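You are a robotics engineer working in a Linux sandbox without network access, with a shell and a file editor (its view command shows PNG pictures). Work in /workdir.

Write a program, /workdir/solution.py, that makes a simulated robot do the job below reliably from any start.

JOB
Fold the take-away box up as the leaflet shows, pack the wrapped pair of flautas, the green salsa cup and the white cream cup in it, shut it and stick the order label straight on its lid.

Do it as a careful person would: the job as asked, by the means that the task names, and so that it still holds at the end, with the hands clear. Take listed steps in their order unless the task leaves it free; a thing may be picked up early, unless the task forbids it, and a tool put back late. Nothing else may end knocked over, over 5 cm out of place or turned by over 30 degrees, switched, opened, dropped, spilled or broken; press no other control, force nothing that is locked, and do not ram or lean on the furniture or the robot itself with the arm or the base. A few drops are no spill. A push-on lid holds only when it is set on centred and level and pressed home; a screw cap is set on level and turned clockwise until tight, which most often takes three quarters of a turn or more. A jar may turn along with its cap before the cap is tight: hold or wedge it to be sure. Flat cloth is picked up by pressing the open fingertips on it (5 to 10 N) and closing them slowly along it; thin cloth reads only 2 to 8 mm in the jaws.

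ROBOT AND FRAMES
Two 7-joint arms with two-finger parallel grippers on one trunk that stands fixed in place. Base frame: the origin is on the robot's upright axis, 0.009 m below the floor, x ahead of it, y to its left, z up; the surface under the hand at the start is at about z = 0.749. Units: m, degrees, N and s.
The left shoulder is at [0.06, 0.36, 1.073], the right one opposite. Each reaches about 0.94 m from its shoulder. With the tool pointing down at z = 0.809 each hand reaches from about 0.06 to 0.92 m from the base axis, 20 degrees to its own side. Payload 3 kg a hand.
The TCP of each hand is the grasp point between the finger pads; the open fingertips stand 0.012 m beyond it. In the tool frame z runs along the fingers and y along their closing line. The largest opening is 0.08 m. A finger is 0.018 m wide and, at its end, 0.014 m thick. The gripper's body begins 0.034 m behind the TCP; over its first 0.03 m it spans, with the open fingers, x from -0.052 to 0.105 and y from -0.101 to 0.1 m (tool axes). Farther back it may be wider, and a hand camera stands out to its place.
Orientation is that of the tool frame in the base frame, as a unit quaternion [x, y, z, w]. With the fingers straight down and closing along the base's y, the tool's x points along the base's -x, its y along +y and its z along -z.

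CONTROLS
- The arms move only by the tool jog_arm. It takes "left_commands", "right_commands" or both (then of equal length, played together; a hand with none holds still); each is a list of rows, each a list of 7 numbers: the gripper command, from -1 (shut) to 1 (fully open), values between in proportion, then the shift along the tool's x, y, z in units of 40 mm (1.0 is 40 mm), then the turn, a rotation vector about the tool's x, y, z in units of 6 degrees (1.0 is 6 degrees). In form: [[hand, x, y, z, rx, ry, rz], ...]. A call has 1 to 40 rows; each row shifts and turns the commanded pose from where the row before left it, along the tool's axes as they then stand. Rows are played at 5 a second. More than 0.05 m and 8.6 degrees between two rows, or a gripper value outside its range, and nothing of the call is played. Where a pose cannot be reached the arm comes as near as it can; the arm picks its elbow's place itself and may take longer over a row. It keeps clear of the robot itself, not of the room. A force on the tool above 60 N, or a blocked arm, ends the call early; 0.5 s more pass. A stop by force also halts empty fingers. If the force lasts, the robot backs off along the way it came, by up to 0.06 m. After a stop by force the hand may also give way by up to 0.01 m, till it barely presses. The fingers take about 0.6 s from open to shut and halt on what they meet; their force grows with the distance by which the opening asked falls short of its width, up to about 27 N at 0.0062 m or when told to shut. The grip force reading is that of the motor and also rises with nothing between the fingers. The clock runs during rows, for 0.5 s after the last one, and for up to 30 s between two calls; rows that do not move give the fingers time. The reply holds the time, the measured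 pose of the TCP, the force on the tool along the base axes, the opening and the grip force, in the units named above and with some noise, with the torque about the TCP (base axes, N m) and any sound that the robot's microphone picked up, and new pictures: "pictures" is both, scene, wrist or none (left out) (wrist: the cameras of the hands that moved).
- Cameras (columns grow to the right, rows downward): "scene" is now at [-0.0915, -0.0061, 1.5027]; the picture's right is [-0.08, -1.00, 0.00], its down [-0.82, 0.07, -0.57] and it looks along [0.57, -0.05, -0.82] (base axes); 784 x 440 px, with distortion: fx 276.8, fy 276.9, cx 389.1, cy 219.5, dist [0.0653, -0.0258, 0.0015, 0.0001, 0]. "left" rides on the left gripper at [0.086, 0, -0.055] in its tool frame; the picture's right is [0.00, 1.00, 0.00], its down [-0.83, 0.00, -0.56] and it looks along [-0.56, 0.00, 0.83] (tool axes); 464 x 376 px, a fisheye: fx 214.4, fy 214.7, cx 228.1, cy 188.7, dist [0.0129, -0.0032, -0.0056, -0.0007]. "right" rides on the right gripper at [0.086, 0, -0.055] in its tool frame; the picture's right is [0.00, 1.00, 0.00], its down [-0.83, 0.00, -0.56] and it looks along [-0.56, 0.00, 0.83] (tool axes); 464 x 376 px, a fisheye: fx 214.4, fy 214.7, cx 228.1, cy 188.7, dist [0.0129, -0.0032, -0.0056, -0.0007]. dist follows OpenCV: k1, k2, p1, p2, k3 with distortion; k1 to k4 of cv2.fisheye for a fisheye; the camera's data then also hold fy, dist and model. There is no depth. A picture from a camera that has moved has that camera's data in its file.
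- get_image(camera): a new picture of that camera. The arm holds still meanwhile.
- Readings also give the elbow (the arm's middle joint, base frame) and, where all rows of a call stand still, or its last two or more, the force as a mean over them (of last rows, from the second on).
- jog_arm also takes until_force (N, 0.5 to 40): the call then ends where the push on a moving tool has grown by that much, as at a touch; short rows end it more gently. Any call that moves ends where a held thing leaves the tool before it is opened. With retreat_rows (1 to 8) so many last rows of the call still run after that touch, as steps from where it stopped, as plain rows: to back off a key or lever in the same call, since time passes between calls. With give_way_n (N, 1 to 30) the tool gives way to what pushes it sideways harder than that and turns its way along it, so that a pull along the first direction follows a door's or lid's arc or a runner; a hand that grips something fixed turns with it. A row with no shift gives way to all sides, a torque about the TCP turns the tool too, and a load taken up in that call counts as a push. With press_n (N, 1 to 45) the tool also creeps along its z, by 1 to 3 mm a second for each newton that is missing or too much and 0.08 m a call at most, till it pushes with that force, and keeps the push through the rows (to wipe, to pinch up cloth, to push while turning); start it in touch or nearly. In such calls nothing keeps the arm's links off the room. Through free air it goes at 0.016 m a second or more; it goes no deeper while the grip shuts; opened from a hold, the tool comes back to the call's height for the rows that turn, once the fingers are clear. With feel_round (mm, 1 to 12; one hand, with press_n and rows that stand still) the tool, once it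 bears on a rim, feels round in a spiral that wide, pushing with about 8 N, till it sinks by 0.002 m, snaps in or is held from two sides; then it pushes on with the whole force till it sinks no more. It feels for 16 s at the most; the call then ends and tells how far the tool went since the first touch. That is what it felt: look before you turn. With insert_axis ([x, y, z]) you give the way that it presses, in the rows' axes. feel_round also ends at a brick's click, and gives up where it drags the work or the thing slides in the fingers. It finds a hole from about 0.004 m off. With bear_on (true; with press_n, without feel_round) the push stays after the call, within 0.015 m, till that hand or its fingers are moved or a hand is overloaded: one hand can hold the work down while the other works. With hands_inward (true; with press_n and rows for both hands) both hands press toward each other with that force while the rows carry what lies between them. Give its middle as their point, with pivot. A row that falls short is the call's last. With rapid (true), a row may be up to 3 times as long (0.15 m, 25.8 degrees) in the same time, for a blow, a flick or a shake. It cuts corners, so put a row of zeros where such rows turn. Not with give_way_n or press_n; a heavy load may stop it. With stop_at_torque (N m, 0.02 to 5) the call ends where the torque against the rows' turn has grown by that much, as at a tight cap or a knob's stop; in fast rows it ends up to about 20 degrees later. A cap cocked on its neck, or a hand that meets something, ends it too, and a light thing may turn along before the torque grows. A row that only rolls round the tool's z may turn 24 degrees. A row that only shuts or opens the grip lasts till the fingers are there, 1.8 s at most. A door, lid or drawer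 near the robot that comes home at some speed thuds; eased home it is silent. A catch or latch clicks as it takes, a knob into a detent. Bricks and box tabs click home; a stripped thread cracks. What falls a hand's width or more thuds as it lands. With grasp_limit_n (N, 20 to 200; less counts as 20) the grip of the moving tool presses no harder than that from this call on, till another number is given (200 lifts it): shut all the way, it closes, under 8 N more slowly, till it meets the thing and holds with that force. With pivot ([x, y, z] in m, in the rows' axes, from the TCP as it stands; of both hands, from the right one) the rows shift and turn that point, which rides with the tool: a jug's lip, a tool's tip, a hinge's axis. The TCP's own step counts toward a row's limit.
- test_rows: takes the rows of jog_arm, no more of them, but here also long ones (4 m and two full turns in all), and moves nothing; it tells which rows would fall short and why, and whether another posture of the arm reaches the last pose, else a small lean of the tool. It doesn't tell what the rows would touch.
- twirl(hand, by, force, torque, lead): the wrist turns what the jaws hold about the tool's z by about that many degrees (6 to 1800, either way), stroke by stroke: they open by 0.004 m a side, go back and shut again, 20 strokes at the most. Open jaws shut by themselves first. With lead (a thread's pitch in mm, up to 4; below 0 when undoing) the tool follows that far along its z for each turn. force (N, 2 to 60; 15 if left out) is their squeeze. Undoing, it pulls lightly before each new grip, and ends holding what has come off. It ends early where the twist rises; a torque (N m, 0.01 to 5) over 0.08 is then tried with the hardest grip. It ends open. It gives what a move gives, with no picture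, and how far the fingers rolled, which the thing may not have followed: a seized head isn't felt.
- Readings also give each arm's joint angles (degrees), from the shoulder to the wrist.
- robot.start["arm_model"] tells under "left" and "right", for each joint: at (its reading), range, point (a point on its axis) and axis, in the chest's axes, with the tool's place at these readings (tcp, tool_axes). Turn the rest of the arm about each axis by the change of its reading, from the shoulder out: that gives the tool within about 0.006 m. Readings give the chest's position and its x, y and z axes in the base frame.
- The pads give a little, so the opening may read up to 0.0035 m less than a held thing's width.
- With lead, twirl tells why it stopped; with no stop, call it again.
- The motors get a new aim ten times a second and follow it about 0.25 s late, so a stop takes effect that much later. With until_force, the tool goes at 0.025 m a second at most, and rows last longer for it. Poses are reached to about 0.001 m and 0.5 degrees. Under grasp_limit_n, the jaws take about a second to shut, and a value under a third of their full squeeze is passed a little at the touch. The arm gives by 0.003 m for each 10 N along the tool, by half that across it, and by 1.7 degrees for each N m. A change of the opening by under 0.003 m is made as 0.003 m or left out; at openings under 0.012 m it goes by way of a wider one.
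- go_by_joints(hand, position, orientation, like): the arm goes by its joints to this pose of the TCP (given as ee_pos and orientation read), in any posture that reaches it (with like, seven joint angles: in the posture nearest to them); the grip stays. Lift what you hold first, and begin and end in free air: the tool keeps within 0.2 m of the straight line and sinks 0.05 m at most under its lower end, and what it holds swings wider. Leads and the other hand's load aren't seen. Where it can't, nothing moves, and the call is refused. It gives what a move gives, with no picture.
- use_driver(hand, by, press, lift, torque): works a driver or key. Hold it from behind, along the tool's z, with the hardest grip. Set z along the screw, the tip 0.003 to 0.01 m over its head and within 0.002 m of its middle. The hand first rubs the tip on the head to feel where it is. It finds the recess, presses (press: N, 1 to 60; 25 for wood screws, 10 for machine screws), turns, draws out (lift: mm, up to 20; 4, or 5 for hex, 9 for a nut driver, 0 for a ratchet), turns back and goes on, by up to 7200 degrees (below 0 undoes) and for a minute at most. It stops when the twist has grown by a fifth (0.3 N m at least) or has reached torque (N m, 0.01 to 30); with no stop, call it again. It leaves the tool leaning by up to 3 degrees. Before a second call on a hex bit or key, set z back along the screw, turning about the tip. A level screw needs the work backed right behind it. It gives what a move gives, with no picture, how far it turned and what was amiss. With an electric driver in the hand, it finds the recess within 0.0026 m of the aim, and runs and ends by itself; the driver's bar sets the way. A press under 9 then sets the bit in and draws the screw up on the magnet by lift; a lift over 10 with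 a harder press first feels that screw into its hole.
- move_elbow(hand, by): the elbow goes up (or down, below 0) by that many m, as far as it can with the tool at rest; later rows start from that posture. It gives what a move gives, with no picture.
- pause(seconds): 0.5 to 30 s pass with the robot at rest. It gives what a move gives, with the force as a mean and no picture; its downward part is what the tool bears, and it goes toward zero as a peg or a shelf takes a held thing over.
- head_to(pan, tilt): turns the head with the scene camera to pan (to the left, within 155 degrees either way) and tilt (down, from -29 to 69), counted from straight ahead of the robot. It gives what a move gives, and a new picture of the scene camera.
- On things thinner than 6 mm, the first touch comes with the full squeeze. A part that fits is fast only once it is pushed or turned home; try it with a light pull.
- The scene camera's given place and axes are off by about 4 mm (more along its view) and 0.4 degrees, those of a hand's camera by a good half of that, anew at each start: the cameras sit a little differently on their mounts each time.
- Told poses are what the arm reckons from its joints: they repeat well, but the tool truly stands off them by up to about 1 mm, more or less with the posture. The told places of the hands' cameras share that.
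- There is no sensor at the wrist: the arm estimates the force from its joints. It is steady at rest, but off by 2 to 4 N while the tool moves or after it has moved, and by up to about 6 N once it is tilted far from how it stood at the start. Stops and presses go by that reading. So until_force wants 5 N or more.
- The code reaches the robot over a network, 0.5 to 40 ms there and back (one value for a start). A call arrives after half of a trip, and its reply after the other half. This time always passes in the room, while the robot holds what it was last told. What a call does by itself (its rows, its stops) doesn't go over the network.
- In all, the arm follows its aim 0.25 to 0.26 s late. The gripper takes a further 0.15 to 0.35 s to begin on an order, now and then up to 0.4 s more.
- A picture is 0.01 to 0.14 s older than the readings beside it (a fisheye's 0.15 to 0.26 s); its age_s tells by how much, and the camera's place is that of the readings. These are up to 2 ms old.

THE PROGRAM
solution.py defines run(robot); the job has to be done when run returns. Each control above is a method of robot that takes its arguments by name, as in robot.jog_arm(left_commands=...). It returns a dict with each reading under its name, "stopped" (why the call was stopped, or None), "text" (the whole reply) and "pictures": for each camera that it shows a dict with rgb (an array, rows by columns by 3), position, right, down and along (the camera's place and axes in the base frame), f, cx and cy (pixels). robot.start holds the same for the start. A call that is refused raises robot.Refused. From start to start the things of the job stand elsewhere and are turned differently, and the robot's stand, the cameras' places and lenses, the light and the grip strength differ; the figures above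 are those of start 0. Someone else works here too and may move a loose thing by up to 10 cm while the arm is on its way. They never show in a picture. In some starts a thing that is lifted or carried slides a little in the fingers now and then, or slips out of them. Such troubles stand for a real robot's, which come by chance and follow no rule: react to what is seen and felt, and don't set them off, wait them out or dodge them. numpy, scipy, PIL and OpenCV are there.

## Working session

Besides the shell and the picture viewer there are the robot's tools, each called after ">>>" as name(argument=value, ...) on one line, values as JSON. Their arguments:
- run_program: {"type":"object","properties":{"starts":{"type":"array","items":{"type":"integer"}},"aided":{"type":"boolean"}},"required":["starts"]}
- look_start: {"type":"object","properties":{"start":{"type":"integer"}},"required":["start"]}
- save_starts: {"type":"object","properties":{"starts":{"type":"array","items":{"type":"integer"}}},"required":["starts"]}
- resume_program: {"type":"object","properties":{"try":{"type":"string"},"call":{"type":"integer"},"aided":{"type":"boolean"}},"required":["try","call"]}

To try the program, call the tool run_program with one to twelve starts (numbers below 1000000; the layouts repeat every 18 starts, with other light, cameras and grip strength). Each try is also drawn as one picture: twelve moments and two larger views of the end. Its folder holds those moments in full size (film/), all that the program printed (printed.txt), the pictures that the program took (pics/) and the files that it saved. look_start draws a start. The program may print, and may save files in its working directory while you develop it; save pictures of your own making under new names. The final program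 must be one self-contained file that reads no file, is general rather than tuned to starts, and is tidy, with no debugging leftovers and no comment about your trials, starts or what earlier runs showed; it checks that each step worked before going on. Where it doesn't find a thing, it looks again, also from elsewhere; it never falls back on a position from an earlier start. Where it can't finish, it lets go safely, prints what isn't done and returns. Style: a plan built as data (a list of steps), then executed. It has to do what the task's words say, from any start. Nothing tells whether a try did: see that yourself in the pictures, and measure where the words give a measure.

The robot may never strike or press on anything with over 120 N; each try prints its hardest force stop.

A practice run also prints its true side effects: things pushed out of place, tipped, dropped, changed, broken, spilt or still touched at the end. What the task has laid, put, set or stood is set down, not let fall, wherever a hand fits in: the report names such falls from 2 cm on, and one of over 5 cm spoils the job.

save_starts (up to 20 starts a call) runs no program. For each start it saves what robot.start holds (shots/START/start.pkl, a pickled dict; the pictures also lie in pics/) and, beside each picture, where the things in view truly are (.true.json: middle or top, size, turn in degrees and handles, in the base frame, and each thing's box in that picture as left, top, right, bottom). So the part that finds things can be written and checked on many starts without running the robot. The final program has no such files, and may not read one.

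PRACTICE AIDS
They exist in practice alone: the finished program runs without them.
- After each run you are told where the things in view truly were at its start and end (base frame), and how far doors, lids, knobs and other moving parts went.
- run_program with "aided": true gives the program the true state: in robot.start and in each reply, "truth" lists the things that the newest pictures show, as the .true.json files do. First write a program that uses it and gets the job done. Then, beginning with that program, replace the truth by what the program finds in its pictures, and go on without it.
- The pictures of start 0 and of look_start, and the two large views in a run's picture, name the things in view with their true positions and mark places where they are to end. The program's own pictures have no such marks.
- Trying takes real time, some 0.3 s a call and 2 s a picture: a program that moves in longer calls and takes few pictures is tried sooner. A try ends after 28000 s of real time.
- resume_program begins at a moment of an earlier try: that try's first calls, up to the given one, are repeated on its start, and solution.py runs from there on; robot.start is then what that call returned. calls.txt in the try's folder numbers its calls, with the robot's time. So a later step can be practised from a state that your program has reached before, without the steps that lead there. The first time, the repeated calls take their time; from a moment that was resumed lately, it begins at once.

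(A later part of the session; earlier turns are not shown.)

>>> run_program(starts=[54,55,56,57,58,59,60,61,62,63,64,65], aided=true)

```text
start 54: the program ran to its end; ended at 527 s after 352 calls; force stops 0; side effects: order box lid is still touched; order box flap is still touched; picture: runs/095_start54/film.png
truly, at the start (base frame, m): take-away box middle [0.387, -0.082, 0.75], turned -80.0 degrees; wrapped pair of flautas middle [0.486, 0.282, 0.77], turned -81.0 degrees; take-away box inside top [0.391, -0.081, 0.752], turned -80.0 degrees; green salsa cup middle [0.379, 0.308, 0.769], turned -81.0 degrees; white cream cup middle [0.393, 0.223, 0.769], turned -81.0 degrees; order label middle [0.407, -0.47, 0.824], turned -85.0 degrees; pink prep board middle [0.428, 0.272, 0.753], turned -81.0 degrees; striped tortilla cloth middle [0.624, 0.428, 0.767], its own corners [[0.728, 0.387, 0.753], [0.68, 0.469, 0.755], [0.574, 0.402, 0.756], [0.661, 0.422, 0.771]], 19% lying open; take-away box right back ear middle [0.498, -0.187, 0.75], turned to 0.0 degrees (shut 90.0, open 0.0); take-away box right lid wing middle [0.588, -0.159, 0.75], turned to 0.0 degrees (shut 90.0, open 0.0); take-away box left lid wing middle [0.551, 0.059, 0.75], turned to 0.0 degrees (shut 90.0, open 0.0); take-away box left back ear middle [0.456, 0.054, 0.75], turned to 0.0 degrees (shut 90.0, open 0.0); take-away box left inner wall middle [0.353, 0.115, 0.75], turned to 0.0 degrees (shut 90.0, open 0.0); take-away box right outer wall middle [0.409, -0.21, 0.75], turned to 0.0 degrees (shut 90.0, open 0.0); take-away box right wall top middle [0.415, -0.244, 0.75], turned to 0.0 degrees (shut 90.0, open 0.0); take-away box back wall middle [0.478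, -0.066, 0.75], turned to -0.0 degrees (shut 90.0, open 0.0)
truly, at the end (base frame, m): take-away box middle [0.404, 0.02, 0.75], turned -90.0 degrees; wrapped pair of flautas middle [0.438, 0.031, 0.765], turned -90.0 degrees; green salsa cup middle [0.385, -0.036, 0.764], turned -26.0 degrees; white cream cup middle [0.381, 0.053, 0.764], turned -49.0 degrees; order label middle [0.407, -0.47, 0.824], turned -85.0 degrees; take-away box lid middle [0.421, 0.02, 0.855], turned to 44.3 degrees (shut 90.0, open 0.0); take-away box tuck flap middle [0.353, 0.02, 0.885], turned to 70.1 degrees (shut 90.0, open 0.0); take-away box left lid wing middle [0.405, 0.107, 0.839], turned to 87.9 degrees (shut 90.0, open 0.0); take-away box right lid wing middle [0.404, -0.068, 0.839], turned to 87.9 degrees (shut 90.0, open 0.0); take-away box left wall top middle [0.404, 0.115, 0.813], turned to 90.2 degrees (shut 90.0, open 0.0); take-away box front wall middle [0.342, 0.02, 0.781], turned to 89.3 degrees (shut 90.0, open 0.0); take-away box back wall middle [0.465, 0.019, 0.782], turned to 91.2 degrees (shut 90.0, open 0.0); take-away box right wall top middle [0.404, -0.076, 0.813], turned to 91.7 degrees (shut 90.0, open 0.0); take-away box left inner wall middle [0.404, 0.111, 0.782], turned to 89.1 degrees (shut 90.0, open 0.0); take-away box left outer wall middle [0.404, 0.118, 0.782], turned to 89.6 degrees (shut 90.0, open 0.0); take-away box right inner wall middle [0.404, -0.072, 0.782], turned to 87.7 degrees (shut 90.0, open 0.0)
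truly, parts that move: take-away box right back ear turns from 90 (shut) to 0 (open) degrees: 0 at the start, 0 to 130.7 on the way, 89.6 at the end; take-away box right lid wing turns from 90 (shut) to 0 (open) degrees: 0 at the start, -0.3 to 145.4 on the way, 87.9 at the end; take-away box left lid wing turns from 90 (shut) to 0 (open) degrees: 0 at the start, -3.9 to 146.2 on the way, 87.9 at the end; take-away box left back ear turns from 90 (shut) to 0 (open) degrees: 0 at the start, 0 to 135.1 on the way, 89.6 at the end; take-away box left inner wall turns from 90 (shut) to 0 (open) degrees: 0 at the start, 0 to 108.2 on the way, 89.1 at the end; take-away box right outer wall turns from 90 (shut) to 0 (open) degrees: 0 at the start, -0.1 to 91 on the way, 89.6 at the end; take-away box right wall top turns from 90 (shut) to 0 (open) degrees: 0 at the start, 0 to 99.4 on the way, 91.7 at the end; take-away box back wall turns from 90 (shut) to 0 (open) degrees: -0 at the start, -0 to 134.3 on the way, 91.2 at the end
Trying to shut the lid: the lid does not go down

start 55: the program ran to its end; ended at 484 s after 340 calls; force stops 0; side effects: none; picture: runs/095_start55/film.png
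truly, at the start (base frame, m): take-away box middle [0.5, -0.257, 0.743], turned -62.0 degrees; wrapped pair of flautas middle [0.571, 0.17, 0.762], turned -91.0 degrees; take-away box inside top [0.504, -0.255, 0.744], turned -62.0 degrees; green salsa cup middle [0.477, 0.214, 0.762], turned -91.0 degrees; white cream cup middle [0.475, 0.13, 0.762], turned -91.0 degrees; order label middle [0.431, -0.565, 0.817], turned -98.0 degrees; take-away box front wall middle [0.418, -0.3, 0.743], turned to 0.0 degrees (shut 90.0, open 0.0); take-away box right front ear middle [0.476, -0.408, 0.743], turned to -0.0 degrees (shut 90.0, open 0.0); take-away box left front ear middle [0.362, -0.191, 0.743], turned to -0.0 degrees (shut 90.0, open 0.0); take-away box right outer wall middle [0.561, -0.372, 0.743], turned to 0.0 degrees (shut 90.0, open 0.0); take-away box left outer wall middle [0.44, -0.141, 0.743], turned to 0.0 degrees (shut 90.0, open 0.0); take-away box back wall middle [0.583, -0.213, 0.743], turned to -0.0 degrees (shut 90.0, open 0.0); take-away box right wall top middle [0.577, -0.403, 0.743], turned to 0.0 degrees (shut 90.0, open 0.0); take-away box left wall top middle [0.424, -0.111, 0.743], turned to 0.0 degrees (shut 90.0, open 0.0); take-away box left lid wing middle [0.613, -0.073, 0.743], turned to 0.0 degrees (shut 90.0, open 0.0); take-away box right back ear middle [0.638, -0.322, 0.743], turned to 0.0 degrees (shut 90.0, open 0.0)
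truly, at the end (base frame, m): take-away box middle [0.449, -0.136, 0.743], turned -90.0 degrees; wrapped pair of flautas middle [0.484, -0.127, 0.757], turned -89.0 degrees; take-away box inside top [0.453, -0.136, 0.744], turned -90.0 degrees; green salsa cup middle [0.427, -0.191, 0.757], turned -26.0 degrees; white cream cup middle [0.475, 0.13, 0.762], turned -91.0 degrees; order label middle [0.431, -0.565, 0.817], turned -98.0 degrees; pink prep board middle [0.516, 0.171, 0.745], turned -91.0 degrees; take-away box right wall top middle [0.45, -0.231, 0.806], turned to 87.8 degrees (shut 90.0, open 0.0); take-away box left outer wall middle [0.448, -0.037, 0.775], turned to 89.6 degrees (shut 90.0, open 0.0); take-away box left wall top middle [0.448, -0.04, 0.806], turned to 88.2 degrees (shut 90.0, open 0.0); take-away box left inner wall middle [0.448, -0.044, 0.775], turned to 91.1 degrees (shut 90.0, open 0.0); take-away box right lid wing middle [0.551, -0.226, 0.858], turned to 80.0 degrees (shut 90.0, open 0.0); take-away box right outer wall middle [0.45, -0.234, 0.775], turned to 89.6 degrees (shut 90.0, open 0.0); take-away box right front ear middle [0.416, -0.231, 0.773], turned to 89.5 degrees (shut 90.0, open 0.0); take-away box right inner wall middle [0.45, -0.227, 0.775], turned to 91.5 degrees (shut 90.0, open 0.0); take-away box left lid wing middle [0.549, -0.044, 0.858], turned to 80.9 degrees (shut 90.0, open 0.0)
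truly, parts that move: take-away box front wall turns from 90 (shut) to 0 (open) degrees: 0 at the start, -14 to 89.9 on the way, 89.5 at the end; take-away box right front ear turns from 90 (shut) to 0 (open) degrees: -0 at the start, -0 to 139.1 on the way, 89.5 at the end; take-away box left front ear turns from 90 (shut) to 0 (open) degrees: -0 at the start, -0 to 138.7 on the way, 89.5 at the end; take-away box right outer wall turns from 90 (shut) to 0 (open) degrees: 0 at the start, -0.1 to 90.6 on the way, 89.6 at the end; take-away box left outer wall turns from 90 (shut) to 0 (open) degrees: 0 at the start, -0.9 to 90.4 on the way, 89.6 at the end; take-away box back wall turns from 90 (shut) to 0 (open) degrees: -0 at the start, -0 to 135.2 on the way, 90.1 at the end; take-away box right wall top turns from 90 (shut) to 0 (open) degrees: 0 at the start, 0 to 98.9 on the way, 87.8 at the end; take-away box left wall top turns from 90 (shut) to 0 (open) degrees: 0 at the start, 0 to 99.2 on the way, 88.2 at the end
Trying to pack the cream cup: the cream cup is no longer to be seen
Trying to pack the cream cup: the cream cup is no longer to be seen
Trying to pack the cream cup: the cream cup is no longer to be seen
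Trying to pack the cream cup: the cream cup is no longer to be seen

start 56: the program ran to its end; ended at 646 s after 427 calls; force stops 0; side effects: none; picture: runs/095_start56/film.png
truly, at the start (base frame, m): take-away box middle [0.484, -0.249, 0.751], turned -120.0 degrees; wrapped pair of flautas middle [0.453, 0.158, 0.77], turned 64.0 degrees; take-away box inside top [0.487, -0.251, 0.753], turned -120.0 degrees; green salsa cup middle [0.526, 0.074, 0.769], turned 64.0 degrees; white cream cup middle [0.563, 0.151, 0.769], turned 64.0 degrees; order label middle [0.526, -0.589, 0.825], turned -68.0 degrees; take-away box right outer wall middle [0.418, -0.361, 0.751], turned to 0.0 degrees (shut 90.0, open 0.0); take-away box right wall top middle [0.4, -0.391, 0.751], turned to 0.0 degrees (shut 90.0, open 0.0); pink prep board middle [0.506, 0.132, 0.754], turned 64.0 degrees; take-away box right inner wall middle [0.383, -0.42, 0.751], turned to 0.0 degrees (shut 90.0, open 0.0); take-away box right back ear middle [0.501, -0.401, 0.751], turned to 0.0 degrees (shut 90.0, open 0.0); take-away box right front ear middle [0.343, -0.308, 0.751], turned to -0.0 degrees (shut 90.0, open 0.0); take-away box back wall middle [0.564, -0.296, 0.751], turned to -0.0 degrees (shut 90.0, open 0.0); take-away box front wall middle [0.404, -0.202, 0.751], turned to 0.0 degrees (shut 90.0, open 0.0); take-away box left inner wall middle [0.585, -0.077, 0.751], turned to 0.0 degrees (shut 90.0, open 0.0); take-away box right lid wing middle [0.588, -0.438, 0.751], turned to 0.0 degrees (shut 90.0, open 0.0)
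truly, at the end (base frame, m): order label middle [0.446, -0.162, 0.814], turned -89.0 degrees; take-away box right wall top middle [0.446, -0.224, 0.815], turned to 87.4 degrees (shut 90.0, open 0.0); take-away box lid middle [0.446, -0.129, 0.812], turned to 91.5 degrees (shut 90.0, open 0.0); take-away box left wall top middle [0.445, -0.034, 0.814], turned to 90.1 degrees (shut 90.0, open 0.0); take-away box back wall middle [0.507, -0.128, 0.783], turned to 90.7 degrees (shut 90.0, open 0.0); take-away box right outer wall middle [0.446, -0.227, 0.783], turned to 89.6 degrees (shut 90.0, open 0.0); take-away box right lid wing middle [0.447, -0.216, 0.789], turned to 89.1 degrees (shut 90.0, open 0.0); take-away box right inner wall middle [0.446, -0.22, 0.784], turned to 92.0 degrees (shut 90.0, open 0.0); take-away box left lid wing middle [0.446, -0.041, 0.789], turned to 89.0 degrees (shut 90.0, open 0.0); take-away box left inner wall middle [0.445, -0.037, 0.783], turned to 89.3 degrees (shut 90.0, open 0.0); take-away box left outer wall middle [0.445, -0.03, 0.783], turned to 89.6 degrees (shut 90.0, open 0.0); take-away box tuck flap middle [0.387, -0.129, 0.782], turned to 88.1 degrees (shut 90.0, open 0.0); take-away box front wall middle [0.384, -0.129, 0.783], turned to 89.4 degrees (shut 90.0, open 0.0); pink prep board middle [0.506, 0.132, 0.754], turned 64.0 degrees; label feeder middle [0.549, -0.578, 0.787], turned -68.0 degrees; box leaflet middle [0.913, -0.268, 0.883], turned -96.0 degrees
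truly, parts that move: take-away box right outer wall turns from 90 (shut) to 0 (open) degrees: 0 at the start, 0 to 90.9 on the way, 89.6 at the end; take-away box right wall top turns from 90 (shut) to 0 (open) degrees: 0 at the start, 0 to 99.2 on the way, 87.4 at the end; take-away box right inner wall turns from 90 (shut) to 0 (open) degrees: 0 at the start, 0 to 110.2 on the way, 92 at the end; take-away box right back ear turns from 90 (shut) to 0 (open) degrees: 0 at the start, 0 to 131.1 on the way, 89.5 at the end; take-away box right front ear turns from 90 (shut) to 0 (open) degrees: -0 at the start, -0 to 139.9 on the way, 89.5 at the end; take-away box back wall turns from 90 (shut) to 0 (open) degrees: -0 at the start, -0 to 134.8 on the way, 90.7 at the end; take-away box front wall turns from 90 (shut) to 0 (open) degrees: 0 at the start, -14.2 to 89.5 on the way, 89.4 at the end; take-away box left inner wall turns from 90 (shut) to 0 (open) degrees: 0 at the start, 0 to 109.1 on the way, 89.3 at the end

start 57: the program ran to its end; ended at 453 s after 289 calls; force stops 0; side effects: order flautas broken; picture: runs/095_start57/film.png
truly, at the start (base frame, m): take-away box middle [0.405, -0.004, 0.738], turned -112.0 degrees; wrapped pair of flautas middle [0.313, 0.335, 0.758], turned 85.0 degrees; take-away box inside top [0.408, -0.006, 0.74], turned -112.0 degrees; green salsa cup middle [0.408, 0.286, 0.757], turned 85.0 degrees; white cream cup middle [0.415, 0.367, 0.757], turned 85.0 degrees; order label middle [0.51, -0.446, 0.812], turned -47.0 degrees; take-away box right lid wing middle [0.535, -0.176, 0.738], turned to 0.0 degrees (shut 90.0, open 0.0); take-away box lid middle [0.576, -0.073, 0.738], turned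 to -0.0 degrees (shut 90.0, open 0.0); take-away box tuck flap middle [0.657, -0.106, 0.738], turned to -0.0 degrees (shut 90.0, open 0.0); take-away box right back ear middle [0.444, -0.152, 0.738], turned to 0.0 degrees (shut 90.0, open 0.0); take-away box back wall middle [0.491, -0.039, 0.738], turned to -0.0 degrees (shut 90.0, open 0.0); take-away box left lid wing middle [0.618, 0.029, 0.738], turned to 0.0 degrees (shut 90.0, open 0.0); striped tortilla cloth middle [0.578, 0.501, 0.755], its own corners [[0.688, 0.477, 0.741], [0.628, 0.551, 0.743], [0.534, 0.468, 0.744], [0.616, 0.501, 0.759]], 19% lying open; pink prep board middle [0.37, 0.33, 0.741], turned 85.0 degrees; take-away box right outer wall middle [0.356, -0.125, 0.738], turned to 0.0 degrees (shut 90.0, open 0.0); label feeder middle [0.529, -0.428, 0.774], turned -47.0 degrees
truly, at the end (base frame, m): take-away box middle [0.449, -0.019, 0.738], turned -90.0 degrees; wrapped pair of flautas middle [0.317, 0.335, 0.758], turned 87.0 degrees; take-away box inside top [0.453, -0.019, 0.74], turned -90.0 degrees; green salsa cup middle [0.407, 0.286, 0.757], turned 85.0 degrees; white cream cup middle [0.415, 0.367, 0.757], turned 85.0 degrees; order label middle [0.51, -0.446, 0.812], turned -47.0 degrees; pink prep board middle [0.369, 0.33, 0.741], turned 85.0 degrees; take-away box right wall top middle [0.449, -0.115, 0.801], turned to 86.2 degrees (shut 90.0, open 0.0); take-away box right lid wing middle [0.551, -0.11, 0.852], turned to 80.8 degrees (shut 90.0, open 0.0); take-away box right outer wall middle [0.449, -0.118, 0.77], turned to 89.6 degrees (shut 90.0, open 0.0); take-away box right inner wall middle [0.449, -0.111, 0.771], turned to 93.1 degrees (shut 90.0, open 0.0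); take-away box front wall middle [0.387, -0.019, 0.769], turned to 89.4 degrees (shut 90.0, open 0.0); label feeder middle [0.529, -0.428, 0.774], turned -47.0 degrees; take-away box lid middle [0.562, -0.019, 0.832], turned to -58.6 degrees (shut 90.0, open 0.0); take-away box back wall middle [0.511, -0.019, 0.77], turned to 89.9 degrees (shut 90.0, open 0.0); take-away box tuck flap middle [0.608, -0.019, 0.891], turned to 69.3 degrees (shut 90.0, open 0.0)
truly, parts that move: take-away box right lid wing turns from 90 (shut) to 0 (open) degrees: 0 at the start, 0 to 144.8 on the way, 80.8 at the end; take-away box lid turns from 90 (shut) to 0 (open) degrees: -0 at the start, -100 to 4.6 on the way, -58.6 at the end; take-away box tuck flap turns from 90 (shut) to 0 (open) degrees: -0 at the start, -0 to 124.6 on the way, 69.3 at the end; take-away box right back ear turns from 90 (shut) to 0 (open) degrees: 0 at the start, 0 to 129 on the way, 89.5 at the end; take-away box back wall turns from 90 (shut) to 0 (open) degrees: -0 at the start, -0 to 133.6 on the way, 89.9 at the end; take-away box left lid wing turns from 90 (shut) to 0 (open) degrees: 0 at the start, -4.4 to 145.3 on the way, 81.2 at the end; take-away box right outer wall turns from 90 (shut) to 0 (open) degrees: 0 at the start, -0.2 to 91 on the way, 89.6 at the end; take-away box left inner wall turns from 90 (shut) to 0 (open) degrees: 0 at the start, 0 to 110.8 on the way, 90.6 at the end
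Trying to pack the flautas: the flautas are not in the fingers
Trying to pack the flautas: the flautas are not in the fingers
Trying to pack the flautas: the flautas are not in the fingers
Trying to pack the flautas: the flautas are not in the fingers

start 58: the program ran to its end; ended at 643 s after 424 calls; force stops 0; side effects: none; picture: runs/095_start58/film.png
truly, at the start (base frame, m): take-away box middle [0.425, -0.015, 0.746], turned -76.0 degrees; wrapped pair of flautas middle [0.558, 0.384, 0.766], turned -82.0 degrees; take-away box inside top [0.429, -0.014, 0.747], turned -76.0 degrees; green salsa cup middle [0.46, 0.411, 0.765], turned -82.0 degrees; white cream cup middle [0.47, 0.332, 0.765], turned -82.0 degrees; order label middle [0.485, -0.372, 0.819], turned -89.0 degrees; take-away box right back ear middle [0.544, -0.112, 0.746], turned to 0.0 degrees (shut 90.0, open 0.0); take-away box back wall middle [0.516, 0.007, 0.746], turned to -0.0 degrees (shut 90.0, open 0.0); take-away box right lid wing middle [0.632, -0.078, 0.746], turned to 0.0 degrees (shut 90.0, open 0.0); take-away box lid middle [0.604, 0.029, 0.746], turned to -0.0 degrees (shut 90.0, open 0.0); take-away box right outer wall middle [0.456, -0.141, 0.746], turned to 0.0 degrees (shut 90.0, open 0.0); take-away box right wall top middle [0.465, -0.175, 0.746], turned to 0.0 degrees (shut 90.0, open 0.0); take-away box right inner wall middle [0.473, -0.209, 0.746], turned to 0.0 degrees (shut 90.0, open 0.0); take-away box left back ear middle [0.485, 0.126, 0.746], turned to 0.0 degrees (shut 90.0, open 0.0); take-away box tuck flap middle [0.689, 0.05, 0.746], turned to -0.0 degrees (shut 90.0, open 0.0); take-away box right front ear middle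 [0.365, -0.156, 0.746], turned to -0.0 degrees (shut 90.0, open 0.0)
truly, at the end (base frame, m): order label middle [0.444, 0.08, 0.808], turned -91.0 degrees; take-away box right wall top middle [0.447, 0.021, 0.809], turned to 90.4 degrees (shut 90.0, open 0.0); take-away box lid middle [0.446, 0.116, 0.806], turned to 91.5 degrees (shut 90.0, open 0.0); take-away box left wall top middle [0.444, 0.211, 0.809], turned to 90.3 degrees (shut 90.0, open 0.0); take-away box back wall middle [0.506, 0.117, 0.777], turned to 90.7 degrees (shut 90.0, open 0.0); take-away box right outer wall middle [0.447, 0.017, 0.777], turned to 89.6 degrees (shut 90.0, open 0.0); take-away box right lid wing middle [0.448, 0.028, 0.783], turned to 89.0 degrees (shut 90.0, open 0.0); take-away box right inner wall middle [0.447, 0.024, 0.778], turned to 89.0 degrees (shut 90.0, open 0.0); take-away box left inner wall middle [0.444, 0.207, 0.778], turned to 89.0 degrees (shut 90.0, open 0.0); take-away box left outer wall middle [0.444, 0.214, 0.777], turned to 89.6 degrees (shut 90.0, open 0.0); take-away box tuck flap middle [0.387, 0.115, 0.776], turned to 88.1 degrees (shut 90.0, open 0.0); take-away box front wall middle [0.383, 0.115, 0.777], turned to 89.3 degrees (shut 90.0, open 0.0); pink prep board middle [0.505, 0.377, 0.748], turned -82.0 degrees; label feeder middle [0.511, -0.372, 0.782], turned -89.0 degrees; box leaflet middle [0.891, -0.002, 0.877], turned -90.0 degrees
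truly, parts that move: take-away box right back ear turns from 90 (shut) to 0 (open) degrees: 0 at the start, 0 to 131.7 on the way, 89.5 at the end; take-away box back wall turns from 90 (shut) to 0 (open) degrees: -0 at the start, -0 to 136.3 on the way, 90.7 at the end; take-away box right lid wing turns from 90 (shut) to 0 (open) degrees: 0 at the start, 0 to 144 on the way, 89 at the end; take-away box lid turns from 90 (shut) to 0 (open) degrees: -0 at the start, -98.9 to 91.5 on the way, 91.5 at the end; take-away box right outer wall turns from 90 (shut) to 0 (open) degrees: 0 at the start, 0 to 90.8 on the way, 89.6 at the end; take-away box right wall top turns from 90 (shut) to 0 (open) degrees: 0 at the start, 0 to 98.3 on the way, 90.4 at the end; take-away box right inner wall turns from 90 (shut) to 0 (open) degrees: 0 at the start, 0 to 103.8 on the way, 89 at the end; take-away box left back ear turns from 90 (shut) to 0 (open) degrees: 0 at the start, 0 to 133.9 on the way, 89.5 at the end

start 59: the program ran to its end; ended at 691 s after 465 calls; force stops 0; side effects: none; picture: runs/095_start59/film.png
truly, at the start (base frame, m): take-away box middle [0.393, -0.104, 0.746], turned -121.0 degrees; wrapped pair of flautas middle [0.416, 0.273, 0.766], turned 8.0 degrees; take-away box inside top [0.396, -0.106, 0.748], turned -121.0 degrees; green salsa cup middle [0.389, 0.175, 0.766], turned 8.0 degrees; white cream cup middle [0.469, 0.186, 0.766], turned 8.0 degrees; order label middle [0.417, -0.53, 0.82], turned -77.0 degrees; take-away box left inner wall middle [0.495, 0.067, 0.746], turned to 0.0 degrees (shut 90.0, open 0.0); take-away box right lid wing middle [0.495, -0.294, 0.746], turned to 0.0 degrees (shut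 90.0, open 0.0); take-away box left wall top middle [0.477, 0.037, 0.746], turned to 0.0 degrees (shut 90.0, open 0.0); take-away box tuck flap middle [0.626, -0.244, 0.746], turned to -0.0 degrees (shut 90.0, open 0.0); take-away box left outer wall middle [0.46, 0.007, 0.746], turned to 0.0 degrees (shut 90.0, open 0.0); pink prep board middle [0.423, 0.22, 0.749], turned 8.0 degrees; take-away box lid middle [0.551, -0.199, 0.746], turned to -0.0 degrees (shut 90.0, open 0.0); label feeder middle [0.443, -0.524, 0.782], turned -77.0 degrees; take-away box left front ear middle [0.377, 0.048, 0.746], turned to -0.0 degrees (shut 90.0, open 0.0); take-away box left back ear middle [0.534, -0.046, 0.746], turned to 0.0 degrees (shut 90.0, open 0.0)
truly, at the end (base frame, m): order label middle [0.438, -0.057, 0.809], turned -91.0 degrees; take-away box right wall top middle [0.439, -0.115, 0.809], turned to 90.6 degrees (shut 90.0, open 0.0); take-away box lid middle [0.439, -0.02, 0.807], turned to 91.5 degrees (shut 90.0, open 0.0); take-away box left wall top middle [0.438, 0.075, 0.809], turned to 90.3 degrees (shut 90.0, open 0.0); take-away box back wall middle [0.5, -0.02, 0.778], turned to 90.7 degrees (shut 90.0, open 0.0); take-away box right outer wall middle [0.439, -0.119, 0.778], turned to 89.6 degrees (shut 90.0, open 0.0); take-away box right lid wing middle [0.439, -0.108, 0.784], turned to 89.1 degrees (shut 90.0, open 0.0); take-away box right inner wall middle [0.439, -0.112, 0.778], turned to 88.8 degrees (shut 90.0, open 0.0); take-away box left inner wall middle [0.438, 0.071, 0.778], turned to 89.0 degrees (shut 90.0, open 0.0); take-away box left outer wall middle [0.438, 0.078, 0.778], turned to 89.6 degrees (shut 90.0, open 0.0); take-away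 box tuck flap middle [0.38, -0.02, 0.777], turned to 88.1 degrees (shut 90.0, open 0.0); take-away box front wall middle [0.377, -0.02, 0.778], turned to 89.4 degrees (shut 90.0, open 0.0); pink prep board middle [0.424, 0.219, 0.749], turned 8.0 degrees; label feeder middle [0.443, -0.524, 0.782], turned -77.0 degrees; box leaflet middle [0.874, -0.152, 0.877], turned -81.0 degrees; striped tortilla cloth middle [0.602, 0.394, 0.763], its own corners [[0.71, 0.364, 0.749], [0.654, 0.441, 0.752], [0.556, 0.364, 0.752], [0.64, 0.392, 0.767]], 19% lying open
truly, parts that move: take-away box left inner wall turns from 90 (shut) to 0 (open) degrees: 0 at the start, -3 to 110.2 on the way, 89 at the end; take-away box right lid wing turns from 90 (shut) to 0 (open) degrees: 0 at the start, -0.9 to 145.7 on the way, 89.1 at the end; take-away box left wall top turns from 90 (shut) to 0 (open) degrees: 0 at the start, 0 to 99.1 on the way, 90.3 at the end; take-away box tuck flap turns from 90 (shut) to 0 (open) degrees: -0 at the start, -0 to 124.1 on the way, 88.1 at the end; take-away box left outer wall turns from 90 (shut) to 0 (open) degrees: 0 at the start, -1.6 to 90.4 on the way, 89.6 at the end; take-away box lid turns from 90 (shut) to 0 (open) degrees: -0 at the start, -99.2 to 91.5 on the way, 91.5 at the end; take-away box left front ear turns from 90 (shut) to 0 (open) degrees: -0 at the start, -0 to 142.3 on the way, 89.5 at the end; take-away box left back ear turns from 90 (shut) to 0 (open) degrees: 0 at the start, 0 to 135.3 on the way, 89.5 at the end

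start 60: the program ran to its end; ended at 661 s after 434 calls; force stops 0; side effects: none; picture: runs/095_start60/film.png
truly, at the start (base frame, m): take-away box middle [0.438, -0.119, 0.732], turned -45.0 degrees; wrapped pair of flautas middle [0.424, 0.421, 0.753], turned -25.0 degrees; take-away box inside top [0.44, -0.116, 0.734], turned -45.0 degrees; green salsa cup middle [0.351, 0.355, 0.752], turned -25.0 degrees; white cream cup middle [0.421, 0.323, 0.752], turned -25.0 degrees; order label middle [0.381, -0.426, 0.806], turned -105.0 degrees; take-away box right back ear middle [0.589, -0.139, 0.732], turned to 0.0 degrees (shut 90.0, open 0.0); take-away box right inner wall middle [0.58, -0.258, 0.732], turned to 0.0 degrees (shut 90.0, open 0.0); take-away box right wall top middle [0.555, -0.234, 0.732], turned to 0.0 degrees (shut 90.0, open 0.0); take-away box right lid wing middle [0.646, -0.064, 0.732], turned to 0.0 degrees (shut 90.0, open 0.0); take-away box right outer wall middle [0.53, -0.21, 0.732], turned to 0.0 degrees (shut 90.0, open 0.0); box leaflet middle [0.855, -0.06, 0.864], turned -82.0 degrees; striped tortilla cloth middle [0.652, 0.457, 0.749], its own corners [[0.755, 0.413, 0.735], [0.709, 0.497, 0.738], [0.602, 0.433, 0.739], [0.689, 0.45, 0.753]], 19% lying open; pink prep board middle [0.402, 0.374, 0.735], turned -25.0 degrees; take-away box back wall middle [0.503, -0.052, 0.732], turned to -0.0 degrees (shut 90.0, open 0.0); take-away box right front ear middle [0.461, -0.27, 0.732], turned to -0.0 degrees (shut 90.0, open 0.0)
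truly, at the end (base frame, m): order label middle [0.432, 0.033, 0.795], turned -91.0 degrees; take-away box right wall top middle [0.434, -0.025, 0.796], turned to 90.2 degrees (shut 90.0, open 0.0); take-away box lid middle [0.435, 0.07, 0.793], turned to 91.5 degrees (shut 90.0, open 0.0); take-away box left wall top middle [0.433, 0.165, 0.795], turned to 90.4 degrees (shut 90.0, open 0.0); take-away box back wall middle [0.495, 0.07, 0.764], turned to 90.7 degrees (shut 90.0, open 0.0); take-away box right outer wall middle [0.434, -0.029, 0.764], turned to 89.6 degrees (shut 90.0, open 0.0); take-away box right lid wing middle [0.435, -0.018, 0.77], turned to 89.1 degrees (shut 90.0, open 0.0); take-away box right inner wall middle [0.434, -0.022, 0.764], turned to 89.1 degrees (shut 90.0, open 0.0); take-away box left inner wall middle [0.433, 0.161, 0.764], turned to 88.9 degrees (shut 90.0, open 0.0); take-away box left outer wall middle [0.433, 0.168, 0.764], turned to 89.6 degrees (shut 90.0, open 0.0); take-away box tuck flap middle [0.375, 0.07, 0.763], turned to 88.1 degrees (shut 90.0, open 0.0); take-away box front wall middle [0.372, 0.07, 0.764], turned to 89.4 degrees (shut 90.0, open 0.0); label feeder middle [0.406, -0.433, 0.768], turned -105.0 degrees; pink prep board middle [0.403, 0.373, 0.735], turned -25.0 degrees; box leaflet middle [0.855, -0.06, 0.864], turned -82.0 degrees; striped tortilla cloth middle [0.652, 0.457, 0.749], its own corners [[0.755, 0.413, 0.735], [0.709, 0.497, 0.738], [0.602, 0.433, 0.739], [0.689, 0.45, 0.753]], 19% lying open
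truly, parts that move: take-away box right back ear turns from 90 (shut) to 0 (open) degrees: 0 at the start, 0 to 128.5 on the way, 89.5 at the end; take-away box right inner wall turns from 90 (shut) to 0 (open) degrees: 0 at the start, 0 to 110.2 on the way, 89.1 at the end; take-away box right wall top turns from 90 (shut) to 0 (open) degrees: 0 at the start, -0.1 to 99.4 on the way, 90.2 at the end; take-away box right lid wing turns from 90 (shut) to 0 (open) degrees: 0 at the start, 0 to 146.3 on the way, 89.1 at the end; take-away box right outer wall turns from 90 (shut) to 0 (open) degrees: 0 at the start, -0.1 to 91 on the way, 89.6 at the end; take-away box back wall turns from 90 (shut) to 0 (open) degrees: -0 at the start, -0 to 134.2 on the way, 90.7 at the end; take-away box right front ear turns from 90 (shut) to 0 (open) degrees: -0 at the start, -0 to 140.5 on the way, 89.5 at the end; take-away box front wall turns from 90 (shut) to 0 (open) degrees: 0 at the start, -13.1 to 89.5 on the way, 89.4 at the end

start 61: the program ran to its end; ended at 542 s after 353 calls; force stops 0; side effects: order box lid is still touched; order box flap is still touched; picture: runs/095_start61/film.png
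truly, at the start (base frame, m): take-away box middle [0.571, -0.103, 0.742], turned -148.0 degrees; wrapped pair of flautas middle [0.519, 0.273, 0.761], turned 2.0 degrees; take-away box inside top [0.573, -0.106, 0.743], turned -148.0 degrees; green salsa cup middle [0.48, 0.174, 0.761], turned 2.0 degrees; white cream cup middle [0.565, 0.177, 0.761], turned 2.0 degrees; order label middle [0.439, -0.562, 0.815], turned -115.0 degrees; pink prep board middle [0.521, 0.217, 0.744], turned 2.0 degrees; take-away box right lid wing middle [0.574, -0.318, 0.742], turned to 0.0 degrees (shut 90.0, open 0.0); take-away box right back ear middle [0.515, -0.245, 0.742], turned to 0.0 degrees (shut 90.0, open 0.0); take-away box lid middle [0.668, -0.26, 0.742], turned to 0.0 degrees (shut 90.0, open 0.0); take-away box back wall middle [0.62, -0.182, 0.742], turned to -0.0 degrees (shut 90.0, open 0.0); take-away box right outer wall middle [0.46, -0.171, 0.742], turned to 0.0 degrees (shut 90.0, open 0.0); take-away box right wall top middle [0.431, -0.189, 0.742], turned to 0.0 degrees (shut 90.0, open 0.0); take-away box right inner wall middle [0.401, -0.207, 0.742], turned to 0.0 degrees (shut 90.0, open 0.0); take-away box tuck flap middle [0.714, -0.335, 0.742], turned to -0.0 degrees (shut 90.0, open 0.0); take-away box left front ear middle [0.627, 0.04, 0.742], turned to -0.0 degrees (shut 90.0, open 0.0)
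truly, at the end (base frame, m): take-away box middle [0.465, -0.018, 0.742], turned -90.0 degrees; wrapped pair of flautas middle [0.499, -0.016, 0.756], turned -91.0 degrees; take-away box inside top [0.469, -0.019, 0.743], turned -90.0 degrees; green salsa cup middle [0.439, -0.076, 0.756], turned 32.0 degrees; white cream cup middle [0.439, 0.017, 0.756], turned 32.0 degrees; order label middle [0.439, -0.562, 0.815], turned -115.0 degrees; take-away box lid middle [0.482, -0.019, 0.847], turned to 44.0 degrees (shut 90.0, open 0.0); take-away box tuck flap middle [0.415, -0.018, 0.876], turned to 72.8 degrees (shut 90.0, open 0.0); take-away box left lid wing middle [0.466, 0.069, 0.831], turned to 87.9 degrees (shut 90.0, open 0.0); take-away box right lid wing middle [0.464, -0.106, 0.831], turned to 87.9 degrees (shut 90.0, open 0.0); take-away box left wall top middle [0.466, 0.077, 0.805], turned to 89.8 degrees (shut 90.0, open 0.0); take-away box front wall middle [0.403, -0.018, 0.773], turned to 89.4 degrees (shut 90.0, open 0.0); take-away box back wall middle [0.526, -0.019, 0.773], turned to 91.2 degrees (shut 90.0, open 0.0); take-away box right wall top middle [0.464, -0.114, 0.805], turned to 89.6 degrees (shut 90.0, open 0.0); take-away box left inner wall middle [0.466, 0.073, 0.774], turned to 89.6 degrees (shut 90.0, open 0.0); take-away box left outer wall middle [0.466, 0.08, 0.773], turned to 89.6 degrees (shut 90.0, open 0.0)
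truly, parts that move: take-away box right lid wing turns from 90 (shut) to 0 (open) degrees: 0 at the start, 0 to 146.8 on the way, 87.9 at the end; take-away box right back ear turns from 90 (shut) to 0 (open) degrees: 0 at the start, 0 to 131.7 on the way, 89.5 at the end; take-away box lid turns from 90 (shut) to 0 (open) degrees: 0 at the start, -99.7 to 69 on the way, 44 at the end; take-away box back wall turns from 90 (shut) to 0 (open) degrees: -0 at the start, -0 to 136.1 on the way, 91.2 at the end; take-away box right outer wall turns from 90 (shut) to 0 (open) degrees: 0 at the start, 0 to 90.7 on the way, 89.6 at the end; take-away box right wall top turns from 90 (shut) to 0 (open) degrees: 0 at the start, 0 to 98.7 on the way, 89.6 at the end; take-away box right inner wall turns from 90 (shut) to 0 (open) degrees: 0 at the start, 0 to 109.1 on the way, 91.2 at the end; take-away box tuck flap turns from 90 (shut) to 0 (open) degrees: -0 at the start, -0 to 129 on the way, 72.8 at the end
Trying to shut the lid: the lid does not go down

start 62: the program ran to its end; ended at 638 s after 419 calls; force stops 0; side effects: none; picture: runs/095_start62/film.png
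truly, at the start (base frame, m): take-away box middle [0.448, -0.157, 0.75], turned -39.0 degrees; wrapped pair of flautas middle [0.58, 0.287, 0.77], turned -91.0 degrees; take-away box inside top [0.45, -0.153, 0.752], turned -39.0 degrees; green salsa cup middle [0.48, 0.327, 0.769], turned -91.0 degrees; white cream cup middle [0.479, 0.25, 0.769], turned -91.0 degrees; order label middle [0.404, -0.467, 0.824], turned -87.0 degrees; take-away box right back ear middle [0.601, -0.161, 0.75], turned to 0.0 degrees (shut 90.0, open 0.0); take-away box right wall top middle [0.577, -0.259, 0.75], turned to 0.0 degrees (shut 90.0, open 0.0); take-away box right outer wall middle [0.55, -0.238, 0.75], turned to 0.0 degrees (shut 90.0, open 0.0); take-away box right inner wall middle [0.604, -0.281, 0.75], turned to 0.0 degrees (shut 90.0, open 0.0); take-away box right lid wing middle [0.65, -0.081, 0.75], turned to 0.0 degrees (shut 90.0, open 0.0); pink prep board middle [0.521, 0.288, 0.753], turned -91.0 degrees; take-away box right front ear middle [0.486, -0.305, 0.75], turned to -0.0 degrees (shut 90.0, open 0.0); take-away box back wall middle [0.506, -0.084, 0.75], turned to -0.0 degrees (shut 90.0, open 0.0); box leaflet middle [0.877, -0.166, 0.882], turned -100.0 degrees; take-away box lid middle [0.563, -0.012, 0.75], turned to 0.0 degrees (shut 90.0, open 0.0)
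truly, at the end (base frame, m): order label middle [0.447, -0.011, 0.813], turned -90.0 degrees; take-away box right wall top middle [0.445, -0.072, 0.814], turned to 88.1 degrees (shut 90.0, open 0.0); take-away box lid middle [0.446, 0.023, 0.811], turned to 91.5 degrees (shut 90.0, open 0.0); take-away box left wall top middle [0.446, 0.118, 0.814], turned to 89.5 degrees (shut 90.0, open 0.0); take-away box back wall middle [0.507, 0.023, 0.782], turned to 90.7 degrees (shut 90.0, open 0.0); take-away box right outer wall middle [0.445, -0.075, 0.782], turned to 89.6 degrees (shut 90.0, open 0.0); take-away box right lid wing middle [0.446, -0.064, 0.788], turned to 89.1 degrees (shut 90.0, open 0.0); take-away box right inner wall middle [0.445, -0.068, 0.783], turned to 91.3 degrees (shut 90.0, open 0.0); take-away box left inner wall middle [0.446, 0.115, 0.783], turned to 89.8 degrees (shut 90.0, open 0.0); take-away box left outer wall middle [0.446, 0.122, 0.782], turned to 89.6 degrees (shut 90.0, open 0.0); take-away box tuck flap middle [0.387, 0.024, 0.781], turned to 88.1 degrees (shut 90.0, open 0.0); take-away box front wall middle [0.384, 0.024, 0.782], turned to 89.4 degrees (shut 90.0, open 0.0); pink prep board middle [0.521, 0.288, 0.753], turned -91.0 degrees; label feeder middle [0.43, -0.466, 0.786], turned -87.0 degrees; box leaflet middle [0.877, -0.166, 0.882], turned -100.0 degrees
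truly, parts that move: take-away box right back ear turns from 90 (shut) to 0 (open) degrees: 0 at the start, 0 to 132.8 on the way, 89.5 at the end; take-away box right wall top turns from 90 (shut) to 0 (open) degrees: 0 at the start, 0 to 99.2 on the way, 88.1 at the end; take-away box right outer wall turns from 90 (shut) to 0 (open) degrees: 0 at the start, -0.1 to 91 on the way, 89.6 at the end; take-away box right inner wall turns from 90 (shut) to 0 (open) degrees: 0 at the start, 0 to 110.6 on the way, 91.3 at the end; take-away box right lid wing turns from 90 (shut) to 0 (open) degrees: 0 at the start, 0 to 147.3 on the way, 89.1 at the end; take-away box right front ear turns from 90 (shut) to 0 (open) degrees: -0 at the start, -0 to 142.7 on the way, 89.5 at the end; take-away box back wall turns from 90 (shut) to 0 (open) degrees: -0 at the start, -0 to 135.3 on the way, 90.7 at the end; take-away box lid turns from 90 (shut) to 0 (open) degrees: 0 at the start, -100.3 to 91.5 on the way, 91.5 at the end

start 63: the program ran to its end; ended at 441 s after 289 calls; force stops 0; side effects: order flautas broken; picture: runs/095_start63/film.png
truly, at the start (base frame, m): take-away box middle [0.531, 0.013, 0.749], turned -56.0 degrees; wrapped pair of flautas middle [0.447, 0.337, 0.768], turned 107.0 degrees; take-away box inside top [0.534, 0.015, 0.75], turned -56.0 degrees; green salsa cup middle [0.552, 0.327, 0.767], turned 107.0 degrees; white cream cup middle [0.53, 0.402, 0.767], turned 107.0 degrees; order label middle [0.5, -0.428, 0.822], turned -59.0 degrees; take-away box right inner wall middle [0.641, -0.153, 0.749], turned to 0.0 degrees (shut 90.0, open 0.0); take-away box right wall top middle [0.622, -0.124, 0.749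], turned to 0.0 degrees (shut 90.0, open 0.0); take-away box right outer wall middle [0.603, -0.095, 0.749], turned to 0.0 degrees (shut 90.0, open 0.0); take-away box right front ear middle [0.522, -0.139, 0.749], turned to -0.0 degrees (shut 90.0, open 0.0); pink prep board middle [0.501, 0.353, 0.751], turned 107.0 degrees; take-away box left lid wing middle [0.624, 0.208, 0.749], turned to 0.0 degrees (shut 90.0, open 0.0); take-away box right back ear middle [0.675, -0.038, 0.749], turned to 0.0 degrees (shut 90.0, open 0.0); box leaflet middle [0.896, -0.093, 0.88], turned -101.0 degrees; take-away box left back ear middle [0.54, 0.166, 0.749], turned to 0.0 degrees (shut 90.0, open 0.0); label feeder middle [0.523, -0.415, 0.785], turned -59.0 degrees
truly, at the end (base frame, m): take-away box middle [0.449, -0.019, 0.749], turned -90.0 degrees; wrapped pair of flautas middle [0.458, 0.341, 0.768], turned 107.0 degrees; take-away box inside top [0.453, -0.019, 0.75], turned -90.0 degrees; green salsa cup middle [0.552, 0.327, 0.767], turned 107.0 degrees; white cream cup middle [0.53, 0.402, 0.767], turned 107.0 degrees; order label middle [0.5, -0.428, 0.822], turned -59.0 degrees; pink prep board middle [0.502, 0.353, 0.751], turned 107.0 degrees; take-away box right wall top middle [0.449, -0.114, 0.812], turned to 79.9 degrees (shut 90.0, open 0.0); take-away box right lid wing middle [0.551, -0.11, 0.863], turned to 81.2 degrees (shut 90.0, open 0.0); take-away box right outer wall middle [0.449, -0.118, 0.781], turned to 89.6 degrees (shut 90.0, open 0.0); take-away box right inner wall middle [0.449, -0.111, 0.782], turned to 99.3 degrees (shut 90.0, open 0.0); label feeder middle [0.523, -0.415, 0.785], turned -59.0 degrees; take-away box front wall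 middle [0.387, -0.019, 0.78], turned to 89.4 degrees (shut 90.0, open 0.0); take-away box lid middle [0.562, -0.019, 0.842], turned to -58.9 degrees (shut 90.0, open 0.0); take-away box left wall top middle [0.448, 0.076, 0.812], turned to 89.9 degrees (shut 90.0, open 0.0); take-away box back wall middle [0.51, -0.019, 0.78], turned to 89.6 degrees (shut 90.0, open 0.0)
truly, parts that move: take-away box right inner wall turns from 90 (shut) to 0 (open) degrees: 0 at the start, 0 to 111.3 on the way, 99.3 at the end; take-away box right wall top turns from 90 (shut) to 0 (open) degrees: 0 at the start, 0 to 98.9 on the way, 79.9 at the end; take-away box right outer wall turns from 90 (shut) to 0 (open) degrees: 0 at the start, 0 to 92.3 on the way, 89.6 at the end; take-away box right front ear turns from 90 (shut) to 0 (open) degrees: -0 at the start, -0 to 137.5 on the way, 89.5 at the end; take-away box left lid wing turns from 90 (shut) to 0 (open) degrees: 0 at the start, -3.3 to 145.8 on the way, 81.4 at the end; take-away box right back ear turns from 90 (shut) to 0 (open) degrees: 0 at the start, 0 to 130.8 on the way, 89.5 at the end; take-away box left back ear turns from 90 (shut) to 0 (open) degrees: 0 at the start, 0 to 136.5 on the way, 89.5 at the end; take-away box left inner wall turns from 90 (shut) to 0 (open) degrees: 0 at the start, -0.7 to 110.4 on the way, 89.4 at the end
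Trying to pack the flautas: the flautas are not in the fingers
Trying to pack the flautas: the flautas are not in the fingers
Trying to pack the flautas: the flautas are not in the fingers
Trying to pack the flautas: the flautas are not in the fingers

start 64: the program ran to its end; ended at 632 s after 422 calls; force stops 0; side effects: none; picture: runs/095_start64/film.png
truly, at the start (base frame, m): take-away box middle [0.503, -0.11, 0.74], turned -121.0 degrees; wrapped pair of flautas middle [0.575, 0.247, 0.759], turned -94.0 degrees; take-away box inside top [0.506, -0.112, 0.742], turned -121.0 degrees; green salsa cup middle [0.479, 0.291, 0.758], turned -94.0 degrees; white cream cup middle [0.474, 0.216, 0.758], turned -94.0 degrees; order label middle [0.492, -0.474, 0.814], turned -126.0 degrees; take-away box back wall middle [0.583, -0.158, 0.74], turned to -0.0 degrees (shut 90.0, open 0.0); take-away box lid middle [0.661, -0.206, 0.74], turned to -0.0 degrees (shut 90.0, open 0.0); take-away box right back ear middle [0.518, -0.262, 0.74], turned to 0.0 degrees (shut 90.0, open 0.0); take-away box right lid wing middle [0.604, -0.3, 0.74], turned to 0.0 degrees (shut 90.0, open 0.0); take-away box right outer wall middle [0.435, -0.22, 0.74], turned to 0.0 degrees (shut 90.0, open 0.0); take-away box left back ear middle [0.645, -0.053, 0.74], turned to 0.0 degrees (shut 90.0, open 0.0); pink prep board middle [0.518, 0.251, 0.743], turned -94.0 degrees; take-away box left lid wing middle [0.719, -0.112, 0.74], turned to 0.0 degrees (shut 90.0, open 0.0); take-away box tuck flap middle [0.735, -0.251, 0.74], turned to -0.0 degrees (shut 90.0, open 0.0); take-away box right wall top middle [0.417, -0.25, 0.74], turned to 0.0 degrees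 (shut 90.0, open 0.0)
truly, at the end (base frame, m): order label middle [0.449, -0.058, 0.803], turned -91.0 degrees; take-away box right wall top middle [0.448, -0.119, 0.803], turned to 88.9 degrees (shut 90.0, open 0.0); take-away box lid middle [0.449, -0.023, 0.801], turned to 91.5 degrees (shut 90.0, open 0.0); take-away box left wall top middle [0.449, 0.072, 0.803], turned to 89.0 degrees (shut 90.0, open 0.0); take-away box back wall middle [0.51, -0.024, 0.772], turned to 90.7 degrees (shut 90.0, open 0.0); take-away box right outer wall middle [0.448, -0.122, 0.772], turned to 89.6 degrees (shut 90.0, open 0.0); take-away box right lid wing middle [0.449, -0.111, 0.777], turned to 89.1 degrees (shut 90.0, open 0.0); take-away box right inner wall middle [0.448, -0.115, 0.772], turned to 90.5 degrees (shut 90.0, open 0.0); take-away box left inner wall middle [0.449, 0.068, 0.772], turned to 90.4 degrees (shut 90.0, open 0.0); take-away box left outer wall middle [0.449, 0.075, 0.772], turned to 89.6 degrees (shut 90.0, open 0.0); take-away box tuck flap middle [0.39, -0.023, 0.77], turned to 88.1 degrees (shut 90.0, open 0.0); take-away box front wall middle [0.387, -0.023, 0.771], turned to 89.4 degrees (shut 90.0, open 0.0); label feeder middle [0.514, -0.489, 0.776], turned -126.0 degrees; pink prep board middle [0.518, 0.253, 0.743], turned -95.0 degrees
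truly, parts that move: take-away box back wall turns from 90 (shut) to 0 (open) degrees: -0 at the start, -0 to 136 on the way, 90.7 at the end; take-away box lid turns from 90 (shut) to 0 (open) degrees: -0 at the start, -100.2 to 91.5 on the way, 91.5 at the end; take-away box right back ear turns from 90 (shut) to 0 (open) degrees: 0 at the start, 0 to 132.8 on the way, 89.5 at the end; take-away box right lid wing turns from 90 (shut) to 0 (open) degrees: 0 at the start, 0 to 143.4 on the way, 89.1 at the end; take-away box right outer wall turns from 90 (shut) to 0 (open) degrees: 0 at the start, 0 to 90.8 on the way, 89.6 at the end; take-away box left back ear turns from 90 (shut) to 0 (open) degrees: 0 at the start, -0.1 to 138.9 on the way, 89.5 at the end; take-away box left lid wing turns from 90 (shut) to 0 (open) degrees: 0 at the start, -3.9 to 144.8 on the way, 89.1 at the end; take-away box tuck flap turns from 90 (shut) to 0 (open) degrees: -0 at the start, -0 to 124.5 on the way, 88.1 at the end

start 65: the program ran to its end; ended at 30 s after 30 calls; force stops 0; side effects: none; picture: runs/095_start65/film.png
truly, at the start (base frame, m): take-away box middle [0.479, 0.01, 0.746], turned -138.0 degrees; wrapped pair of flautas middle [0.495, 0.356, 0.766], turned -100.0 degrees; take-away box inside top [0.482, 0.007, 0.748], turned -138.0 degrees; green salsa cup middle [0.403, 0.411, 0.766], turned -100.0 degrees; white cream cup middle [0.39, 0.335, 0.766], turned -100.0 degrees; order label middle [0.518, -0.478, 0.82], turned -58.0 degrees; take-away box lid middle [0.603, -0.127, 0.746], turned to 0.0 degrees (shut 90.0, open 0.0); take-away box tuck flap middle [0.661, -0.193, 0.746], turned to -0.0 degrees (shut 90.0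, open 0.0); take-away box back wall middle [0.542, -0.059, 0.746], turned to -0.0 degrees (shut 90.0, open 0.0); pink prep board middle [0.438, 0.366, 0.749], turned -100.0 degrees; take-away box left lid wing middle [0.685, -0.054, 0.746], turned to 0.0 degrees (shut 90.0, open 0.0); take-away box right lid wing middle [0.521, -0.202, 0.746], turned to 0.0 degrees (shut 90.0, open 0.0); take-away box left back ear middle [0.632, 0.023, 0.746], turned to 0.0 degrees (shut 90.0, open 0.0); take-away box right back ear middle [0.45, -0.14, 0.746], turned to 0.0 degrees (shut 90.0, open 0.0); take-away box left front ear middle [0.509, 0.16, 0.746], turned to -0.0 degrees (shut 90.0, open 0.0); take-away box left inner wall middle [0.628, 0.143, 0.746], turned to 0.0 degrees (shut 90.0, open 0.0)
truly, at the end (base frame, m): take-away box middle [0.479, 0.01, 0.746], turned -138.0 degrees; wrapped pair of flautas middle [0.495, 0.356, 0.766], turned -100.0 degrees; take-away box inside top [0.482, 0.007, 0.748], turned -138.0 degrees; green salsa cup middle [0.403, 0.411, 0.766], turned -100.0 degrees; white cream cup middle [0.39, 0.335, 0.766], turned -100.0 degrees; order label middle [0.518, -0.478, 0.82], turned -58.0 degrees; take-away box right lid wing middle [0.521, -0.202, 0.746], turned to 0.0 degrees (shut 90.0, open 0.0); take-away box left outer wall middle [0.576, 0.097, 0.746], turned to 0.0 degrees (shut 90.0, open 0.0); take-away box left front ear middle [0.509, 0.16, 0.746], turned to -0.0 degrees (shut 90.0, open 0.0); take-away box left wall top middle [0.602, 0.12, 0.746], turned to 0.0 degrees (shut 90.0, open 0.0); take-away box lid middle [0.603, -0.127, 0.746], turned to 0.0 degrees (shut 90.0, open 0.0); take-away box left inner wall middle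 [0.628, 0.143, 0.746], turned to 0.0 degrees (shut 90.0, open 0.0); take-away box right back ear middle [0.45, -0.14, 0.746], turned to 0.0 degrees (shut 90.0, open 0.0); take-away box tuck flap middle [0.661, -0.193, 0.746], turned to -0.0 degrees (shut 90.0, open 0.0); take-away box back wall middle [0.542, -0.059, 0.746], turned to -0.0 degrees (shut 90.0, open 0.0); take-away box front wall middle [0.417, 0.079, 0.746], turned to 0.0 degrees (shut 90.0, open 0.0)
truly, parts that move: take-away box lid turns from 90 (shut) to 0 (open) degrees: 0 at the start, 0 to 0 on the way, 0 at the end; take-away box tuck flap turns from 90 (shut) to 0 (open) degrees: -0 at the start, -0 to -0 on the way, -0 at the end; take-away box back wall turns from 90 (shut) to 0 (open) degrees: -0 at the start, -0 to -0 on the way, -0 at the end; take-away box left lid wing turns from 90 (shut) to 0 (open) degrees: 0 at the start, 0 to 0 on the way, 0 at the end; take-away box right lid wing turns from 90 (shut) to 0 (open) degrees: 0 at the start, 0 to 0 on the way, 0 at the end; take-away box left back ear turns from 90 (shut) to 0 (open) degrees: 0 at the start, 0 to 0 on the way, 0 at the end; take-away box right back ear turns from 90 (shut) to 0 (open) degrees: 0 at the start, 0 to 0 on the way, 0 at the end; take-away box left front ear turns from 90 (shut) to 0 (open) degrees: -0 at the start, -0 to -0 on the way, -0 at the end
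Trying to survey the table: the table's edge is not to be seen
Trying to survey the table: the table's edge is not to be seen
```

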